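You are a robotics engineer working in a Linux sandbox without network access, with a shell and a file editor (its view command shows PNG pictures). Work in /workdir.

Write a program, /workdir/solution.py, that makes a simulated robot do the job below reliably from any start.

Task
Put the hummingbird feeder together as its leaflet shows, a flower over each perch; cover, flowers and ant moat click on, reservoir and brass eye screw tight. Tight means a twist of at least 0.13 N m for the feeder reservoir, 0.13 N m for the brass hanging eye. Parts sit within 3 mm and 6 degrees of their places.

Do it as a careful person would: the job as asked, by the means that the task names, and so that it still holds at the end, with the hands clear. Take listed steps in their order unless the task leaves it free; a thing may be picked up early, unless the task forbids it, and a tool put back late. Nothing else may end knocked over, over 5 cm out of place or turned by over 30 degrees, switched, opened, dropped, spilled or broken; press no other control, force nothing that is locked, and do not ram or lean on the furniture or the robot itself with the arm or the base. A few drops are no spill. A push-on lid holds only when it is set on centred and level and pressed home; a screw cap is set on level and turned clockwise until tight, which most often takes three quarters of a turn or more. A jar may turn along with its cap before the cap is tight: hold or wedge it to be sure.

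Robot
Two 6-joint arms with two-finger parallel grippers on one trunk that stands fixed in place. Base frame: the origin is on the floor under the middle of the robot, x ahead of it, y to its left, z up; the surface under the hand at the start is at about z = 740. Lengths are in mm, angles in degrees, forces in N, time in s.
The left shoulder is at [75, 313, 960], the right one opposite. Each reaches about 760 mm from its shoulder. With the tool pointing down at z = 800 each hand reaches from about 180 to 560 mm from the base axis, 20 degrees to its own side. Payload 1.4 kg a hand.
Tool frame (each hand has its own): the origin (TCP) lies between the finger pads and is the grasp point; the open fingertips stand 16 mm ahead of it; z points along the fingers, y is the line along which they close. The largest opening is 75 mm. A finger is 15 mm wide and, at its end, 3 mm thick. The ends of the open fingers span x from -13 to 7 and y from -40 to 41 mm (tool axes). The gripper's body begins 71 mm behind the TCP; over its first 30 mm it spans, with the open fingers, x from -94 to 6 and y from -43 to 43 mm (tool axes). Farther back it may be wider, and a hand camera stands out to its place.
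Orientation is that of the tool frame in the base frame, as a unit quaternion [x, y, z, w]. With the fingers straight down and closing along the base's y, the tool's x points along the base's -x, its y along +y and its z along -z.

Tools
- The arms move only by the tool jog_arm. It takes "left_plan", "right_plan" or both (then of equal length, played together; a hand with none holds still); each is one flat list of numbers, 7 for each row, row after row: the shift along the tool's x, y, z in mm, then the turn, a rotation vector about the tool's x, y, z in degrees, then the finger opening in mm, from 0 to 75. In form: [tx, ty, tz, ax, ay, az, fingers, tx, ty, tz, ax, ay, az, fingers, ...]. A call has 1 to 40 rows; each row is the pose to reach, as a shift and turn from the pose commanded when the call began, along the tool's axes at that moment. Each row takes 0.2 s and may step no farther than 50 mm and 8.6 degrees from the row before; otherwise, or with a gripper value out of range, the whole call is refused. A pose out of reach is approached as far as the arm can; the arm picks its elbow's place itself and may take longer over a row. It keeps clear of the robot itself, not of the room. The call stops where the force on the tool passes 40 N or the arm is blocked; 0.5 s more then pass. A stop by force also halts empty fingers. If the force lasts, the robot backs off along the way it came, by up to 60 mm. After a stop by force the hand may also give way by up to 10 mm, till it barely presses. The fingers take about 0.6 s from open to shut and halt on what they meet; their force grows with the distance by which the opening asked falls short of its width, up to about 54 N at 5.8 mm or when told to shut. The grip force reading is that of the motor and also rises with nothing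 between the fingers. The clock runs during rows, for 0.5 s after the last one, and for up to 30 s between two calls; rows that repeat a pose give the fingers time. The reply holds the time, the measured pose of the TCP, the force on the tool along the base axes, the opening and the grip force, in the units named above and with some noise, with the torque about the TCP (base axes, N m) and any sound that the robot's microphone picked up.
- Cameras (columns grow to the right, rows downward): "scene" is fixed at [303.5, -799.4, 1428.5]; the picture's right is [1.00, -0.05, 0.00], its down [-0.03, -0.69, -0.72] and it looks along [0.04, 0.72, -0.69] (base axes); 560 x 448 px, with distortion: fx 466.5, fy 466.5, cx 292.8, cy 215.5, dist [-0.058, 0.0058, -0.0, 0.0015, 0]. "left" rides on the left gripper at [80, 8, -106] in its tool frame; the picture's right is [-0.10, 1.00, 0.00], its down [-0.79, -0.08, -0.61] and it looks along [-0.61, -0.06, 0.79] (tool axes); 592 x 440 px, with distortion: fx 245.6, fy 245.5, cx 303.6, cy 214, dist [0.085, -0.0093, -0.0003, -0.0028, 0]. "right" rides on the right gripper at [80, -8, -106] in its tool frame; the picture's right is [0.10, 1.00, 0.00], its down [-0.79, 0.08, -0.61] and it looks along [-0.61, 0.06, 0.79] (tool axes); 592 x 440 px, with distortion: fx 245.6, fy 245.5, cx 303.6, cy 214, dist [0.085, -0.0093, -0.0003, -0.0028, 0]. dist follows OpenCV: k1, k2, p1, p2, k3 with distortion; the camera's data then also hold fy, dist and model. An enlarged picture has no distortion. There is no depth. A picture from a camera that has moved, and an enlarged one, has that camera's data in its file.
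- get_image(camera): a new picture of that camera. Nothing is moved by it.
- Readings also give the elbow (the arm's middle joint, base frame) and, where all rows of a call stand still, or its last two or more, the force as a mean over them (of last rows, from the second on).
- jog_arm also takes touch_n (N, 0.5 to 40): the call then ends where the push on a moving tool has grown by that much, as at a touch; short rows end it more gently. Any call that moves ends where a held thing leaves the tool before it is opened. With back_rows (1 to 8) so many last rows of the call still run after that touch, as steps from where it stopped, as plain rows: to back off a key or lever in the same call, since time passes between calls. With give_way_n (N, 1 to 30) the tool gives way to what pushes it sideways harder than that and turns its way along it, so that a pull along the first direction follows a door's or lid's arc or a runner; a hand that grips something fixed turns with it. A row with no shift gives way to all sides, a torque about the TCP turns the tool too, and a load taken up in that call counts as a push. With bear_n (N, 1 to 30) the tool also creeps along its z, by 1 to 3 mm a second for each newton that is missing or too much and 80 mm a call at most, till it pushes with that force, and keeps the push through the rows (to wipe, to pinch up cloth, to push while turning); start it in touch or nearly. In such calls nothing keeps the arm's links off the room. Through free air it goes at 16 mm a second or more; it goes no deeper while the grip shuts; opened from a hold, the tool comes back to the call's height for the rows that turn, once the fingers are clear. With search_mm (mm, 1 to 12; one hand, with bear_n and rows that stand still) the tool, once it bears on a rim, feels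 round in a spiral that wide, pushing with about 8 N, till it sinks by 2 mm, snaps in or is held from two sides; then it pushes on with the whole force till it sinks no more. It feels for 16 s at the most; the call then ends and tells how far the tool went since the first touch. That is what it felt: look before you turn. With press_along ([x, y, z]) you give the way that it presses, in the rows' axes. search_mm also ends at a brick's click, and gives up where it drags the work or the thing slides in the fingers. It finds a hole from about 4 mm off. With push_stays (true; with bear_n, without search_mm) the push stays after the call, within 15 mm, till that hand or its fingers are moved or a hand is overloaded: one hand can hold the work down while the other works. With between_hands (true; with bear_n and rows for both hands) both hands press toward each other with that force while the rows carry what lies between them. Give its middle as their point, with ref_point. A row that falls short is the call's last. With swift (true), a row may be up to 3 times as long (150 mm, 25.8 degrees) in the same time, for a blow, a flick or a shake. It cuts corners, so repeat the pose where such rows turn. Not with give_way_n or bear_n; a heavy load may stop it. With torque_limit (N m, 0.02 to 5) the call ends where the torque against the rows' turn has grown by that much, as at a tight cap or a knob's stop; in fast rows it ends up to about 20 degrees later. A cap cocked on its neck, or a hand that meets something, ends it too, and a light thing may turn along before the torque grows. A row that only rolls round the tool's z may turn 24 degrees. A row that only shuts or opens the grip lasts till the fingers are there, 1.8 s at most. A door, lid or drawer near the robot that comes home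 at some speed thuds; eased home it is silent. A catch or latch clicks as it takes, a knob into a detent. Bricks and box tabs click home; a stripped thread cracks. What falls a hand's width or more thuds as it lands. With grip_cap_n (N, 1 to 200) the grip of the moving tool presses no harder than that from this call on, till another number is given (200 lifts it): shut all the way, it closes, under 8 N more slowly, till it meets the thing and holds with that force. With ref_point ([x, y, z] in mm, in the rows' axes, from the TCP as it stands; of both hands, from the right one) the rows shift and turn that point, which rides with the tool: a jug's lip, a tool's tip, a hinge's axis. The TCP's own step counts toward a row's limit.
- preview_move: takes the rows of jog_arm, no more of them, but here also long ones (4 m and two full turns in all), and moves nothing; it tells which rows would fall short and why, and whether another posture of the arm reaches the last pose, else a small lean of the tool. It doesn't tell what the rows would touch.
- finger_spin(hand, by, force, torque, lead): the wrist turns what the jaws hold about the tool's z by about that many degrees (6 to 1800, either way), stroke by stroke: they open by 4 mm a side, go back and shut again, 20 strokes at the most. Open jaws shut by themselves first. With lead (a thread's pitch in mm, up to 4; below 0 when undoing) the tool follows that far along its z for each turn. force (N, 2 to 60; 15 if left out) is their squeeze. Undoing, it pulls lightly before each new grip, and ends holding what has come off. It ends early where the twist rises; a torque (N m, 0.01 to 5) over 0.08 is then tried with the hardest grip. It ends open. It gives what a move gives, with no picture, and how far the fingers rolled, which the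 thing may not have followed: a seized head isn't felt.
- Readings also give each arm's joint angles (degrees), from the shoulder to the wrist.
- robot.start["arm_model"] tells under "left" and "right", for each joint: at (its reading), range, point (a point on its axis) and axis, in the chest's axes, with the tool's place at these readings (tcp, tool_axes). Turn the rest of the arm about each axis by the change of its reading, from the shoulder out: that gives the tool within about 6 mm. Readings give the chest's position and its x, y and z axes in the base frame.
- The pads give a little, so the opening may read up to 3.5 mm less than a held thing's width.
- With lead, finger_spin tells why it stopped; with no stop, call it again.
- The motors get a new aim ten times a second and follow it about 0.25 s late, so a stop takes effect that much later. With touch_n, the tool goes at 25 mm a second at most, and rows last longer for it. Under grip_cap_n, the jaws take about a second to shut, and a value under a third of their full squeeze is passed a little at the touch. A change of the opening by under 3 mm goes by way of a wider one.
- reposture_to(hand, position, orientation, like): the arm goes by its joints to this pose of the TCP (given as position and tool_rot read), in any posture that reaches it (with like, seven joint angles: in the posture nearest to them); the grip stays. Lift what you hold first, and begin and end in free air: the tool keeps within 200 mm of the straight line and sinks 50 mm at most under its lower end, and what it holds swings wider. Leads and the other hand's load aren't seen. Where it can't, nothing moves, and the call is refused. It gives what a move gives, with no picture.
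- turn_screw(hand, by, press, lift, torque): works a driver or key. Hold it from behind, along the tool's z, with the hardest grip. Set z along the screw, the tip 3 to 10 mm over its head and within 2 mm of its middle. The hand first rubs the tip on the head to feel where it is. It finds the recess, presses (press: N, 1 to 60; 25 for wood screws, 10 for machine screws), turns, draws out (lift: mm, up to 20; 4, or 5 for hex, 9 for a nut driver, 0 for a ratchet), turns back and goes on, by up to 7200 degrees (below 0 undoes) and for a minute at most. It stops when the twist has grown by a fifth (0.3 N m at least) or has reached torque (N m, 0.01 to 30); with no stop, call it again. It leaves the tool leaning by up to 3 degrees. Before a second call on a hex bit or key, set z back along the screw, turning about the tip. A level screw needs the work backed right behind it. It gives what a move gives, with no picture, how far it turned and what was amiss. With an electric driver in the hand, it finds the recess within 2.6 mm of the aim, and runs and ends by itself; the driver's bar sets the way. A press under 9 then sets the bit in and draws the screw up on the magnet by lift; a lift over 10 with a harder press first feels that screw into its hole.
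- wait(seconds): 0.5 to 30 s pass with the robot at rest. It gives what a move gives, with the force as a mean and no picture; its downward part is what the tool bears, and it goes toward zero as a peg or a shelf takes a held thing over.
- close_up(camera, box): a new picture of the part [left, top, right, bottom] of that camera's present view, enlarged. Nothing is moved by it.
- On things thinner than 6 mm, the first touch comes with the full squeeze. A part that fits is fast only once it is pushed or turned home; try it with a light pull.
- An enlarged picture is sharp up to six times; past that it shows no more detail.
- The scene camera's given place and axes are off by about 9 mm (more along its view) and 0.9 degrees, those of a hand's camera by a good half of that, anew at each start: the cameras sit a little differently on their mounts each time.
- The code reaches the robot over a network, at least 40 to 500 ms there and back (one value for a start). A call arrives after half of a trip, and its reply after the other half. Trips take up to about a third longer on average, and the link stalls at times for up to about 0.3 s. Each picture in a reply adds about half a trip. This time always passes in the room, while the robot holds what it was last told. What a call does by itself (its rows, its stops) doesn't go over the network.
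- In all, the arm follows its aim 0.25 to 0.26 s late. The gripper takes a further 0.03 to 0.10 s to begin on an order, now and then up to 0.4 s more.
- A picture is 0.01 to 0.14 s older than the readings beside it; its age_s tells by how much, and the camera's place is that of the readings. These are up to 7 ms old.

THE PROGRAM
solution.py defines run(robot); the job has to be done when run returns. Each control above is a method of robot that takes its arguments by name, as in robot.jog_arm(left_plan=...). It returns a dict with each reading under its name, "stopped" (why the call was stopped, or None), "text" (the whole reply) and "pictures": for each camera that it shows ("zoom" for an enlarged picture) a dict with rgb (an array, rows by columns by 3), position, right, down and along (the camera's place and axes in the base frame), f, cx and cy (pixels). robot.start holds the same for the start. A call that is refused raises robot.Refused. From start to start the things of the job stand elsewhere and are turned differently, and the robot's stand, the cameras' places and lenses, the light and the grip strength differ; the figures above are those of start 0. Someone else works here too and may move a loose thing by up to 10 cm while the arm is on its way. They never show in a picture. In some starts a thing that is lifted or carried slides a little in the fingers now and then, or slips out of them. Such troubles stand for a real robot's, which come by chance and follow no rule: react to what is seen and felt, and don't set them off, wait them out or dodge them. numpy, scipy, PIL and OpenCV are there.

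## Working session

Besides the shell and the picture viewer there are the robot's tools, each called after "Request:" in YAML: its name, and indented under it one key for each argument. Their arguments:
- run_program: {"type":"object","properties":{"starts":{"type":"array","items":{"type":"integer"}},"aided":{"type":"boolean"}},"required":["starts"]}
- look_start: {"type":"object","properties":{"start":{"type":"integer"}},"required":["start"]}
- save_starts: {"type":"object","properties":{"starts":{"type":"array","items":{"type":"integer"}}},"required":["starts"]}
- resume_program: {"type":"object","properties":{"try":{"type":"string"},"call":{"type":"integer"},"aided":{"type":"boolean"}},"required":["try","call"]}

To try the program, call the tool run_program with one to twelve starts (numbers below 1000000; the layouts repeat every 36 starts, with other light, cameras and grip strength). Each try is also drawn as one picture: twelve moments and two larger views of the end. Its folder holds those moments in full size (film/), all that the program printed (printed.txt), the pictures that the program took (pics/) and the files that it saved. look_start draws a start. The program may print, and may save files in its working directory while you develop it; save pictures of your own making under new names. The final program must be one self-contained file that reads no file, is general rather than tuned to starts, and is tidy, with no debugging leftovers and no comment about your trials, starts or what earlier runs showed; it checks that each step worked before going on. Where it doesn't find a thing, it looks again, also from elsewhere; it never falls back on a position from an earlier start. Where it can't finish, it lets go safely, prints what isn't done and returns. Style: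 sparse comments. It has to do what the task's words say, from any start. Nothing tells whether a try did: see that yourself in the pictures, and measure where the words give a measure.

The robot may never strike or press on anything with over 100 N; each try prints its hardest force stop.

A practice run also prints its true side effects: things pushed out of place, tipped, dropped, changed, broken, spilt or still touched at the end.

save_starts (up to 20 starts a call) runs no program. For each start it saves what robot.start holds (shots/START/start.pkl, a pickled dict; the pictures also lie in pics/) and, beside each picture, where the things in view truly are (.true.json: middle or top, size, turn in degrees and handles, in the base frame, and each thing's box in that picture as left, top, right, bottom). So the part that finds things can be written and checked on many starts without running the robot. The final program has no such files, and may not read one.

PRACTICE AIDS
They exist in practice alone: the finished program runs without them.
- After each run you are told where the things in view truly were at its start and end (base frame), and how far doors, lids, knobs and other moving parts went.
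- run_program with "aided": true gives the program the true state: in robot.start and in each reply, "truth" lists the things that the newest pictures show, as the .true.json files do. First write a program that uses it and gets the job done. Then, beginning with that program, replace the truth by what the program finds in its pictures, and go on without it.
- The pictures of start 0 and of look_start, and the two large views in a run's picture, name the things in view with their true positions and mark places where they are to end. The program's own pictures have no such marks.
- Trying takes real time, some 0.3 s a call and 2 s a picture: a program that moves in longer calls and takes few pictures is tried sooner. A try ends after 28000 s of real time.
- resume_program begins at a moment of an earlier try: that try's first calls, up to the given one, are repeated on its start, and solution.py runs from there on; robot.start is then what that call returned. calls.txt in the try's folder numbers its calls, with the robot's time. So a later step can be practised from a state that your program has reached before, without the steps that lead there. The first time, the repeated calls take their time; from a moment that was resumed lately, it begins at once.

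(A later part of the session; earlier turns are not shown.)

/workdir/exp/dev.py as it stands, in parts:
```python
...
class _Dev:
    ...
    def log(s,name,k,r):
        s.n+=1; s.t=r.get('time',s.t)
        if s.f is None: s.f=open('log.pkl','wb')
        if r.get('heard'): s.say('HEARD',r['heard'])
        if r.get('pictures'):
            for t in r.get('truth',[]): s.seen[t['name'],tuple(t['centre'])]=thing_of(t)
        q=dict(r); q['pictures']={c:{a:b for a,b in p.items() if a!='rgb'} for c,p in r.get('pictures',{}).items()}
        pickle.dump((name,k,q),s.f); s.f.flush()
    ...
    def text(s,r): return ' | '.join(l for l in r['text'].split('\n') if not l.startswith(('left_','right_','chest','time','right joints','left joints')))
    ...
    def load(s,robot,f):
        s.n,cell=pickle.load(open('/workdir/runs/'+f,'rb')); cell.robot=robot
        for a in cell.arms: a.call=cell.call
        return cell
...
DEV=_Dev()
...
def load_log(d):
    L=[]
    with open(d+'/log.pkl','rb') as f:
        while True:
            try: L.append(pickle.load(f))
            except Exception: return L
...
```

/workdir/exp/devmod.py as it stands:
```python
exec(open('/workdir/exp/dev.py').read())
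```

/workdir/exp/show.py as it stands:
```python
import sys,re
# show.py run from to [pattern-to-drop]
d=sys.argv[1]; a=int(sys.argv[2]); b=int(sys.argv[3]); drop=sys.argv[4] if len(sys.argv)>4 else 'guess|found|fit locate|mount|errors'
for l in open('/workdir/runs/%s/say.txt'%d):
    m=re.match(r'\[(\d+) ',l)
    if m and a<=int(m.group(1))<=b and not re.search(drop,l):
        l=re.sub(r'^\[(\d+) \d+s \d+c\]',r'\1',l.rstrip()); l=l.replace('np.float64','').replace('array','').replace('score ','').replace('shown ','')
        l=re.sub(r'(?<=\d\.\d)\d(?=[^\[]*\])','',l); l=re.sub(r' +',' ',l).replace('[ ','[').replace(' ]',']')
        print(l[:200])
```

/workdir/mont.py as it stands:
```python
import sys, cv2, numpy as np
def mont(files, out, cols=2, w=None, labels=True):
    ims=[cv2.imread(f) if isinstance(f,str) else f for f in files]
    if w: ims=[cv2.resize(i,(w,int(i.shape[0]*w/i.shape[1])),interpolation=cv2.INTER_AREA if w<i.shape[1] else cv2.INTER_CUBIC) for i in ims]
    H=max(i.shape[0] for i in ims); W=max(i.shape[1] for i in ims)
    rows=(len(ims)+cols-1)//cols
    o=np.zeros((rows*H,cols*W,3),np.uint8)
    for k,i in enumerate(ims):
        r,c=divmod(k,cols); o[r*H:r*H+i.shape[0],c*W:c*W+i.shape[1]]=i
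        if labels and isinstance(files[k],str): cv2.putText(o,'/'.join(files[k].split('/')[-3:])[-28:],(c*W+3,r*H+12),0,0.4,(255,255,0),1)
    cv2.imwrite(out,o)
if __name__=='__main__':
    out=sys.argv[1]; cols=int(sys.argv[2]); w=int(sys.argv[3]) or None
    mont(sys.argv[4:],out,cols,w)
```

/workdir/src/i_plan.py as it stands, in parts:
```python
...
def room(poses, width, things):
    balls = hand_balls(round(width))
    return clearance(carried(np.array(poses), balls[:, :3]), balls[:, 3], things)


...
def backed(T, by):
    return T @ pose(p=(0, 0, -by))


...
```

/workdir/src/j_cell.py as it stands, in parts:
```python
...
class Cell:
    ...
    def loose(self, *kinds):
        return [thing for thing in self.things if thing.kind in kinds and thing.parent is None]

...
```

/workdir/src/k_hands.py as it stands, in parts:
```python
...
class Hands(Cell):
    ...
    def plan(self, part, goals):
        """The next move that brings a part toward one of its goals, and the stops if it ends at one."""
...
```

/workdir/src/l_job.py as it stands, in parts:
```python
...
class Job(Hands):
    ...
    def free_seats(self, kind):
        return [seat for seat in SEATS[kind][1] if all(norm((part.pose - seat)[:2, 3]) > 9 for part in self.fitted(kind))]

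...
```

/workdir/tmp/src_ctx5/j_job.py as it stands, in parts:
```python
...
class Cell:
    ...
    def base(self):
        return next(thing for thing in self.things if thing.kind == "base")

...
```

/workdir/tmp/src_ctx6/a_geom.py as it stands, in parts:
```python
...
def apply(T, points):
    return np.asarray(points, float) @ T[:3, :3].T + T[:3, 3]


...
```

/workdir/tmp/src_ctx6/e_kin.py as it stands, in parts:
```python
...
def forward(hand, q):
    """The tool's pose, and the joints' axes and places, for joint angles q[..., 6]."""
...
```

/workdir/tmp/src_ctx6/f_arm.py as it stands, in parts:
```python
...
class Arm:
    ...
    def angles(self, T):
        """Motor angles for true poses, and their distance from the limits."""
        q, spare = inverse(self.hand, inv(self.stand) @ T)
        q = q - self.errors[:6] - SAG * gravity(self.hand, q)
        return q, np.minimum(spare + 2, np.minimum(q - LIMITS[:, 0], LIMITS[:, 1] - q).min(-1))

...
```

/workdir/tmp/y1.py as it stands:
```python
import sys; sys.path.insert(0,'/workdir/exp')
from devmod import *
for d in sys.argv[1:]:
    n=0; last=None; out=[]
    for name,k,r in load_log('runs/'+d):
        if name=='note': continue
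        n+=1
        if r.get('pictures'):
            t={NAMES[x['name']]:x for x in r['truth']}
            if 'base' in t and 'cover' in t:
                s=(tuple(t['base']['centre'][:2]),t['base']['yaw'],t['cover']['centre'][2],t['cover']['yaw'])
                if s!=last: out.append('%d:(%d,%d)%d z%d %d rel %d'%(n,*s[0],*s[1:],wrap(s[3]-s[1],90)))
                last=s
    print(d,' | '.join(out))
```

```bash
cd /workdir; grep -n "TROUBLE\|no goal" runs/043_start7/say.txt | cut -c1-220; grep -n "TROUBLE" runs/043_start11/say.txt | cut -c1-260;  grep -n "TROUBLE" runs/043_start12/say.txt runs/043_start2/say.txt | cut -c1-200
```

```text
229:[453 594s 74c] no goal [33.94 35.19 36.05] [np.float64(-4.5), np.float64(-4.5), np.float64(-4.5)]
230:[453 594s 74c] no goal [2.09 2.12 2.13] [np.float64(-1.8), np.float64(-1.8), np.float64(-1.8)]
231:[453 594s 74c] no goal [2.09 2.12 2.13] [np.float64(-1.8), np.float64(-1.8), np.float64(-1.8)]
232:[453 594s 74c] TROUBLE there is no place for the flower set_aside:141 < fetch:129 < fit_part:104 < step:287 < assemble:312
233:[455 600s 75c] no goal [2.08 2.11 2.12] [np.float64(-2.0), np.float64(-2.0), np.float64(-2.0)]
234:[455 600s 75c] no goal [2.08 2.11 2.12] [np.float64(-2.0), np.float64(-2.0), np.float64(-2.0)]
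235:[455 600s 75c] TROUBLE there is no place for the flower set_aside:141 < clear_hands:296 < assemble:308
236:[457 603s 75c] no goal [1.84 1.86 1.88] [np.float64(-2.1), np.float64(-2.1), np.float64(-2.1)]
237:[457 603s 76c] no goal [1.84 1.86 1.88] [np.float64(-2.1), np.float64(-2.1), np.float64(-2.1)]
238:[457 603s 76c] TROUBLE there is no place for the flower set_aside:141 < clear_hands:296 < assemble:308
239:[459 606s 76c] no goal [1.89 1.91 1.92] [np.float64(-2.1), np.float64(-2.1), np.float64(-2.1)]
240:[459 606s 76c] no goal [1.89 1.91 1.92] [np.float64(-2.1), np.float64(-2.1), np.float64(-2.1)]
120:[286 343s 37c] TROUBLE the perch did not find its hole enter:90 < fit_part:107 < step:287 < assemble:312
201:[441 557s 87c] TROUBLE reposture_to was refused: it found no way there; nothing moved call:28 < jump:88 < travel:50 < fetch:119 < fit_part:104 < step:287
264:[545 690s 117c] TROUBLE reposture_to was refused: it found no way there; nothing moved call:28 < jump:88 < travel:50 < fetch:119 < fit_part:104 < step:287
runs/043_start12/say.txt:247:[617 664s 85c] TROUBLE the flower did not find its hole enter:90 < fit_part:107 < step:287 < assemble:312
runs/043_start12/say.txt:380:[963 1054s 140c] TROUBLE the flower did not find its hole enter:90 < fit_part:107 < step:287 < assemble:312
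runs/043_start12/say.txt:445:[1135 1248s 167c] TROUBLE the flower did not find its hole enter:90 < fit_part:107 < step:287 < assemble:312
runs/043_start2/say.txt:52:[118 129s 22c] TROUBLE the base is not where it was locate:112 < examine:142 < move_base:162 < arrange:275 < step:283 < assemble:312
runs/043_start2/say.txt:171:[403 454s 61c] TROUBLE the perch did not find its hole enter:90 < fit_part:107 < step:287 < assemble:312
runs/043_start2/say.txt:283:[686 776s 99c] TROUBLE the perch did not find its hole enter:90 < fit_part:107 < step:287 < assemble:312
```

```bash
cd /workdir; python3 exp/show.py 043_start7 435 455 'guess|found|mount|errors|route' | cut -c1-170; grep -n "TROUBLE" runs/043_start6/say.txt | cut -c1-200; ls runs/043_start6/dbg | tail -22 | tr '\n' ' '; ls runs/043_start7/dbg | tail -8; python3 mont.py tmp/m.png 4 420 runs/043_start6/dbg/721* runs/043_start6/dbg/790* runs/043_start6/dbg/793* runs/043_start6/dbg/795* runs/043_start6/dbg/796* $(ls runs/043_start7/dbg/* | tail -3)
```

```text
438 fit locate flower 0.77 1.00 [-1.2 -0.4 5.1 -1.3 -1.2 3.]
438 plan flower [565. -393. 754.] tilt 56 cost 17.7 right lean -70 w 27 open 49 tool 14 > 14 VIA [335. -314.]
441 fit flower 0.64 1.00 [0.5 0.8 -0.1 -0.0 0.1 4.5]
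445 fit flower 0.61 1.00 [1.1 -0.4 -1.0 0.2 0.0 -1.1]
449 at grasp [1.2 -0.1 2.3 -0.0 0.3 -0.1]
451 gripped 23.8 of 27.0
453 hold 0.47, other 0.86
453 fit held flower 0.86 0.80 [-0.2 -0.1 -5.6 -13.8 0.1 -4.5]
453 no goal [33.9 35.1 36.0] [(-4.5), (-4.5), (-4.5)]
453 no goal [2.0 2.1 2.1] [(-1.8), (-1.8), (-1.8)]
453 no goal [2.0 2.1 2.1] [(-1.8), (-1.8), (-1.8)]
453 TROUBLE there is no place for the flower set_aside:141 < fetch:129 < fit_part:104 < step:287 < assemble:312
455 no goal [2.0 2.1 2.1] [(-2.0), (-2.0), (-2.0)]
455 no goal [2.0 2.1 2.1] [(-2.0), (-2.0), (-2.0)]
455 TROUBLE there is no place for the flower set_aside:141 < clear_hands:296 < assemble:308
230:[529 685s 70c] TROUBLE the flower did not find its hole enter:90 < fit_part:107 < step:287 < assemble:312
306:[721 944s 117c] TROUBLE no way was found to take the flower plan:108 < fetch:117 < fit_part:104 < step:287 < assemble:312
347:[796 1062s 137c] TROUBLE the flower is not where it was locate:112 < sight:86 < take:34 < fetch:125 < fit_part:104 < step:287
653_base.jpg 663_base.jpg 671_held_flower.jpg 672_base.jpg 682_base.jpg 690_base.jpg 700_held_flower.jpg 701_base.jpg 717_base.jpg 718_seated_flower.jpg 721_locate_flower.jpg 757_locate_base.jpg 761_base.jpg 764_base.jpg 769_at.jpg 772_held_base.jpg 775_held_base.jpg 786_locate_base.jpg 790_locate_flower.jpg 793_flower.jpg 795_flower.jpg 796_locate_flower.jpg 419_base.jpg
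433_base.jpg
434_seated_flower.jpg
438_locate_flower.jpg
441_flower.jpg
445_flower.jpg
450_at.jpg
453_held_flower.jpg
```

View /workdir/tmp/m.png

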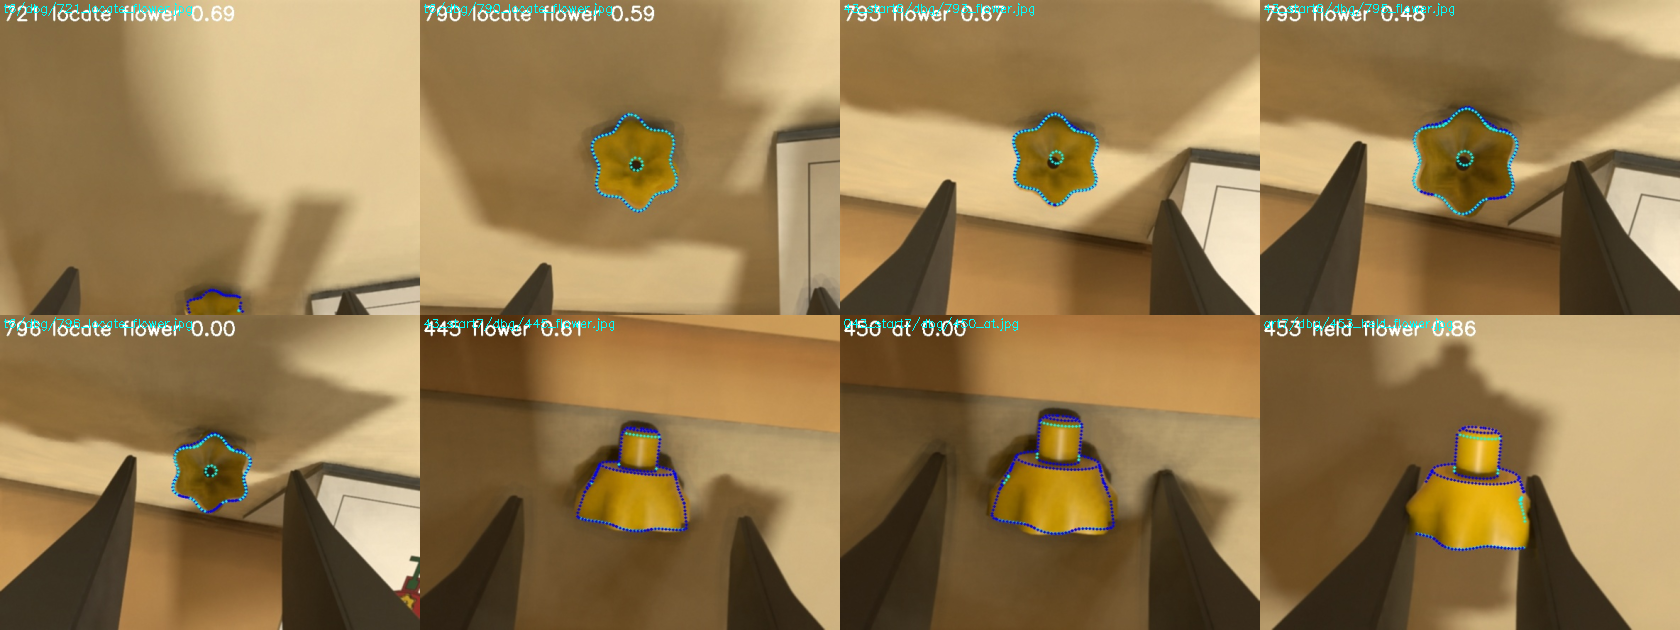

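```bash
cd /workdir; cat > tmp/r1.py <<'E'
import sys; sys.path.insert(0,'/workdir/exp')
from devmod import *
def meas(hand,q):
    T,ax,pl=forward(hand,q); sh=SHOULDER*MIRROR[hand][:3]
    P=[pl[3],pl[4],apply(T,(-105,0,-180)),apply(T,(89,0,-119)),apply(T,(-44,0,-120))]
    return np.array([norm((p-sh)[:2]) for p in P]+[pl[3][2],pl[4][2],q[2]])
A=[]
for d in sorted(glob.glob('runs/0[34]*')):
    if not os.path.exists(d+'/log.pkl'): continue
    for name,k,r in load_log(d):
        if name=='reposture_to':
            A.append(meas(k['hand'],np.array(k['like'])[JOINTS]))
A=np.array(A); print(len(A))
for j in range(5): print(j,A[np.argsort(A[:,j])[:4]].round())
print(A[np.argsort(-A[:,7])[:4]].round())
class R: pass
for f in sorted(glob.glob('runs/043_start11/state_*')):
    n=int(f.split('_')[-1][:-4])
    if n in (441,545):
        c=DEV.load(None,f[5:]); 
        part=min(c.loose('perch'),key=lambda p:norm(p.middle-c.base.middle))
        for part in c.loose('perch'):
            if not part.examined: continue
            goals=c.base.T@np.array(c.free_seats('perch'))
            p,via=c.plan(part,goals); T=backed(part.T@p.grasp.T,55); q=p.arm.angles(T)[0]
            print(n,q,meas(p.arm.hand,q).round(),T[:3,3],T[:3,2],T[:3,0], room([T],p.opening,c.things))
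E
python3 tmp/r1.py
```

```text
1491
0 [[ 183.  188.  177.  269.  191. 1055.  981.  151.]
 [ 193.  225.  267.  151.  245. 1064.  997.  148.]
 [ 216.  220.  221.  265.  223. 1098. 1024.  139.]
 [ 217.  216.  233.  226.  215. 1069.  995.  142.]]
1 [[ 183.  188.  177.  269.  191. 1055.  981.  151.]
 [ 217.  216.  233.  226.  215. 1069.  995.  142.]
 [ 222.  218.  244.  222.  217. 1204. 1130.  118.]
 [ 216.  220.  221.  265.  223. 1098. 1024.  139.]]
2 [[ 183.  188.  177.  269.  191. 1055.  981.  151.]
 [ 216.  220.  221.  265.  223. 1098. 1024.  139.]
 [ 221.  221.  224.  264.  222. 1043.  969.  144.]
 [ 217.  216.  233.  226.  215. 1069.  995.  142.]]
3 [[ 247.  250.  310.  119.  252. 1225. 1151.  109.]
 [ 247.  250.  310.  119.  252. 1225. 1151.  109.]
 [ 247.  250.  310.  119.  252. 1225. 1151.  109.]
 [ 247.  250.  310.  119.  252. 1225. 1151.  109.]]
4 [[ 183.  188.  177.  269.  191. 1055.  981.  151.]
 [ 217.  216.  233.  226.  215. 1069.  995.  142.]
 [ 222.  218.  244.  222.  217. 1204. 1130.  118.]
 [ 224.  221.  247.  223.  219. 1027.  953.  145.]]
[[ 183.  188.  177.  269.  191. 1055.  981.  151.]
 [ 193.  225.  267.  151.  245. 1064.  997.  148.]
 [ 224.  221.  247.  223.  219. 1027.  953.  145.]
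 [ 221.  221.  224.  264.  222. 1043.  969.  144.]]
[441 0s 2c] plan perch [ 240. -416.  748.] tilt 21 cost 1.9 right lean 0 w 14 open 36 tool 21 > 0 
441 [-60.32  13.59 136.9   38.7   72.45  55.29] [ 255.  243.  282.  204.  236. 1033.  960.  137.] [ 234.02 -425.81  821.29] [ 0.18  0.31 -0.93] [0.46 0.81 0.36] 9.47254022467758
[545 0s 2c] plan perch [ 254. -242.  747.] tilt 24 cost 4.6 right lean -10 w 14 open 36 tool 14 > 10 
545 [ 41.32   5.08 141.87  37.02 102.36 -64.71] [ 227.  222.  255.  208.  219. 1050.  977.  142.] [ 252.79 -237.31  823.39] [ 0.05 -0.23 -0.97] [ 0.24 -0.94  0.23] 15.167379167807717
```

```bash
cd /workdir; cat > tmp/r2.py <<'E'
import sys; sys.path.insert(0,'/workdir/exp')
from devmod import *
import collections
C=collections.Counter(); ex={}
for d in sorted(glob.glob('runs/0[34]*')):
    if not os.path.exists(d+'/log.pkl'): continue
    n=0
    for name,k,r in load_log(d):
        if name=='note': continue
        n+=1
        for l in DEV.text(r).split(' | '):
            key=name+': '+re.sub(r'-?[\d.]+','#',l)[:150]
            C[key]+=1; ex[key]=(d,n,l[:330],r.get('stopped'))
for k,v in C.most_common(40):
    if 'truth' in k or 'picture' in k: continue
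    print(v,k[:12],ex[k])
E
python3 tmp/r2.py | cut -c1-420
```

```text
4685 jog_arm:  ('runs/043_start7', 459, '', None)
1491 reposture_to ('runs/043_start7', 439, '', None)
1325 close_up: #  ('runs/043_start7', 453, '3.45 times; it has an f, cx and cy of its own', None)
818 get_image: t ('runs/043_start7', 45, 'taken', None)
26 jog_arm: hea ('runs/043_start7', 428, 'heard: snap', None)
4 jog_arm: hea ('runs/043_start16', 649, 'heard: pop', None)
3 jog_arm: sto ('runs/043_start16', 674, 'stopped in row 4 (left hand): the torque grew by the amount asked; the commanded pose is now the measured one', 'stopped in row 4 (left hand): the torque grew by the amount asked; the commanded pose is now the measured one')
2 jog_arm: rig ('runs/043_start2', 306, "right hand out of reach, approached as far as the arm can: row 4 (row 4: the arm would meet the robot's body; short by 8.0 mm and 1.0 degrees)", None)
1 wait:  ('runs/036_start16', 29, '', None)
```

```bash
cd /workdir; python3 exp/show.py 043_start16 600 680 'guess|found|mount|errors|route|fit at' | cut -c1-150; python3 tmp/y1.py 043_start16 | tail -12 | cut -c1-600; ls runs/043_start16/state*
```

```text
600 fit base 0.94 0.55 [-0.5 -2.0 -0.3 -0.0 0.1 -0.1]
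602 peck gasket [0. 0.] ray 33 [1.8 -1. 22.9] [0.0 -0.5 19.0] F [-0.1 1. 2.3]
607 fit base 0.92 0.66 [2.2 -3.2 0.5 0.0 -0.0 -0.4]
608 fit seated gasket 0.00 0.00 [0. 0. 0. 0. 0. 0.]
608 shows gasket 0.48 0.70
608 base stays 0.7
608 ===== reservoir
611 fit locate reservoir 0.84 1.00 [-3.3 -6.1 -0.5 -0.0 0.5 -5.0]
611 plan reservoir [494. 357. 802.] tilt 0 cost 0.7 left lean 0 w 56 open 75 tool 0 > 0
614 fit reservoir 0.81 1.00 [-0.6 1.3 0.3 -0.2 -0.1 -1.4]
617 fit reservoir 0.78 1.00 [2.4 0.9 0.4 -0.1 -0.4 1.3]
619 at grasp [-0.7 -0.4 0.6 -0.6 -0.0 0.1]
621 gripped 54.9 of 56.0
623 hold 0.71, other 0.71
623 fit held reservoir 0.71 0.89 [0.3 0.7 0.3 -1.1 0.3 -0.2]
626 fit held reservoir 0.78 0.90 [0.3 0.4 0.0 -0.3 0.1 -0.0]
627 fit base 0.92 0.47 [2.1 1.0 0.1 -0. -0.3 0.1]
631 fit base 0.91 0.49 [-1.0 -2.6 0.4 -0.1 -0.1 -0.3]
633 peck reservoir [0. 0.] ray 44 [1.3 -0.7 16.9] [-1.4 0.9 10.0] F [-0.5 0.8 0.]
634 push 5 [-2.6 1.7 5.4 0.5 1.0 -0.2] [0.4 0. 3.8] 0
635 HEARD pop
636 HEARD snap
638 HEARD pop
638 stroke reservoir 209 of [210] False [-0.8 -0.3 13.6] [-0.4 -0.1 0.0]
639 HEARD snap
640 fit base 0.92 0.36 [-3.7 -0.1 -0.5 -0.3 0.5 1.0]
641 turned 209 False
644 fit base 0.92 0.47 [-1.5 0.1 0.2 0.1 -0.1 -0.5]
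646 regrip reservoir span 220 width 54.3 of 56.0 True
649 HEARD pop
650 stroke reservoir 219 of [220] False [3. -0.6 14.] [-0.1 0.5 0.0]
651 HEARD snap
652 fit base 0.96 0.42 [-0.9 -0.2 -0.8 -0.5 0.1 0.2]
653 turned 428 False
656 fit base 0.87 0.46 [-1.6 -0.0 0.4 0. 0.2 -0.3]
658 regrip reservoir span 220 width 54.6 of 56.0 True
662 stroke reservoir 219 of [220] False [-1.3 2.5 13.9] [-0.6 -0.0 0.0]
664 fit base 0.95 0.42 [0.8 -0.2 -0.2 -0.4 0.0 0.2]
665 turned 647 False
668 fit base 0.93 0.48 [0.7 1.2 0.4 0.0 -0.1 -0.1]
670 regrip reservoir span 210 width 54.6 of 56.0 True
672 stroke reservoir 87 of [210] True [1.6 0.7 1.4] [0.0 0.1 -0.1]
674 stroke reservoir 2 of [30] True [0.9 0.3 3.2] [0.0 -0.1 -0.1]
676 fit base 0.36 0.44 [-0.0 -0.7 0.6 -0.5 -0.1 -1.1]
677 fit locate base 0.18 0.52 [-25.1 14.6 5.0 -0.2 -0.3 9.7]
677 TROUBLE the base is not where it was locate:112 < sight:86 < tighten:253 < fit_part:119 < step:287 < assemble:312
043_start16 6:(362,79)97 z756 79 rel -18 | 91:(362,79)97 z801 80 rel -17 | 94:(362,79)97 z816 -83 rel 0 | 98:(362,79)97 z788 -82 rel 1 | 109:(362,80)97 z778 -82 rel 1 | 187:(361,80)97 z778 -83 rel 0 | 248:(359,81)97 z778 -83 rel 0 | 333:(359,78)97 z778 -83 rel 0 | 355:(359,78)97 z778 -82 rel 1 | 491:(358,79)97 z778 -83 rel 0 | 521:(358,78)96 z778 -83 rel 1 | 535:(356,76)96 z778 -83 rel 1 | 577:(356,76)97 z778 -83 rel 0 | 607:(359,72)96 z778 -83 rel 1 | 640:(357,72)97 z778 -83 rel 0 | 652:(355,73)97 z778 -85 rel -2 | 676:(357,70)94 z778 -89 rel -3
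runs/043_start16/state_110.pkl
runs/043_start16/state_148.pkl
runs/043_start16/state_188.pkl
runs/043_start16/state_249.pkl
runs/043_start16/state_356.pkl
runs/043_start16/state_360.pkl
runs/043_start16/state_398.pkl
runs/043_start16/state_443.pkl
runs/043_start16/state_492.pkl
runs/043_start16/state_536.pkl
runs/043_start16/state_578.pkl
runs/043_start16/state_608.pkl
runs/043_start16/state_641.pkl
runs/043_start16/state_653.pkl
runs/043_start16/state_665.pkl
runs/043_start16/state_677.pkl
runs/043_start16/state_723.pkl
runs/043_start16/state_74.pkl
```

```bash
cd /workdir; python3 mont.py tmp/m.png 2 800 runs/043_start16/dbg/664* runs/043_start16/dbg/676*
```

```text
(no output)
```

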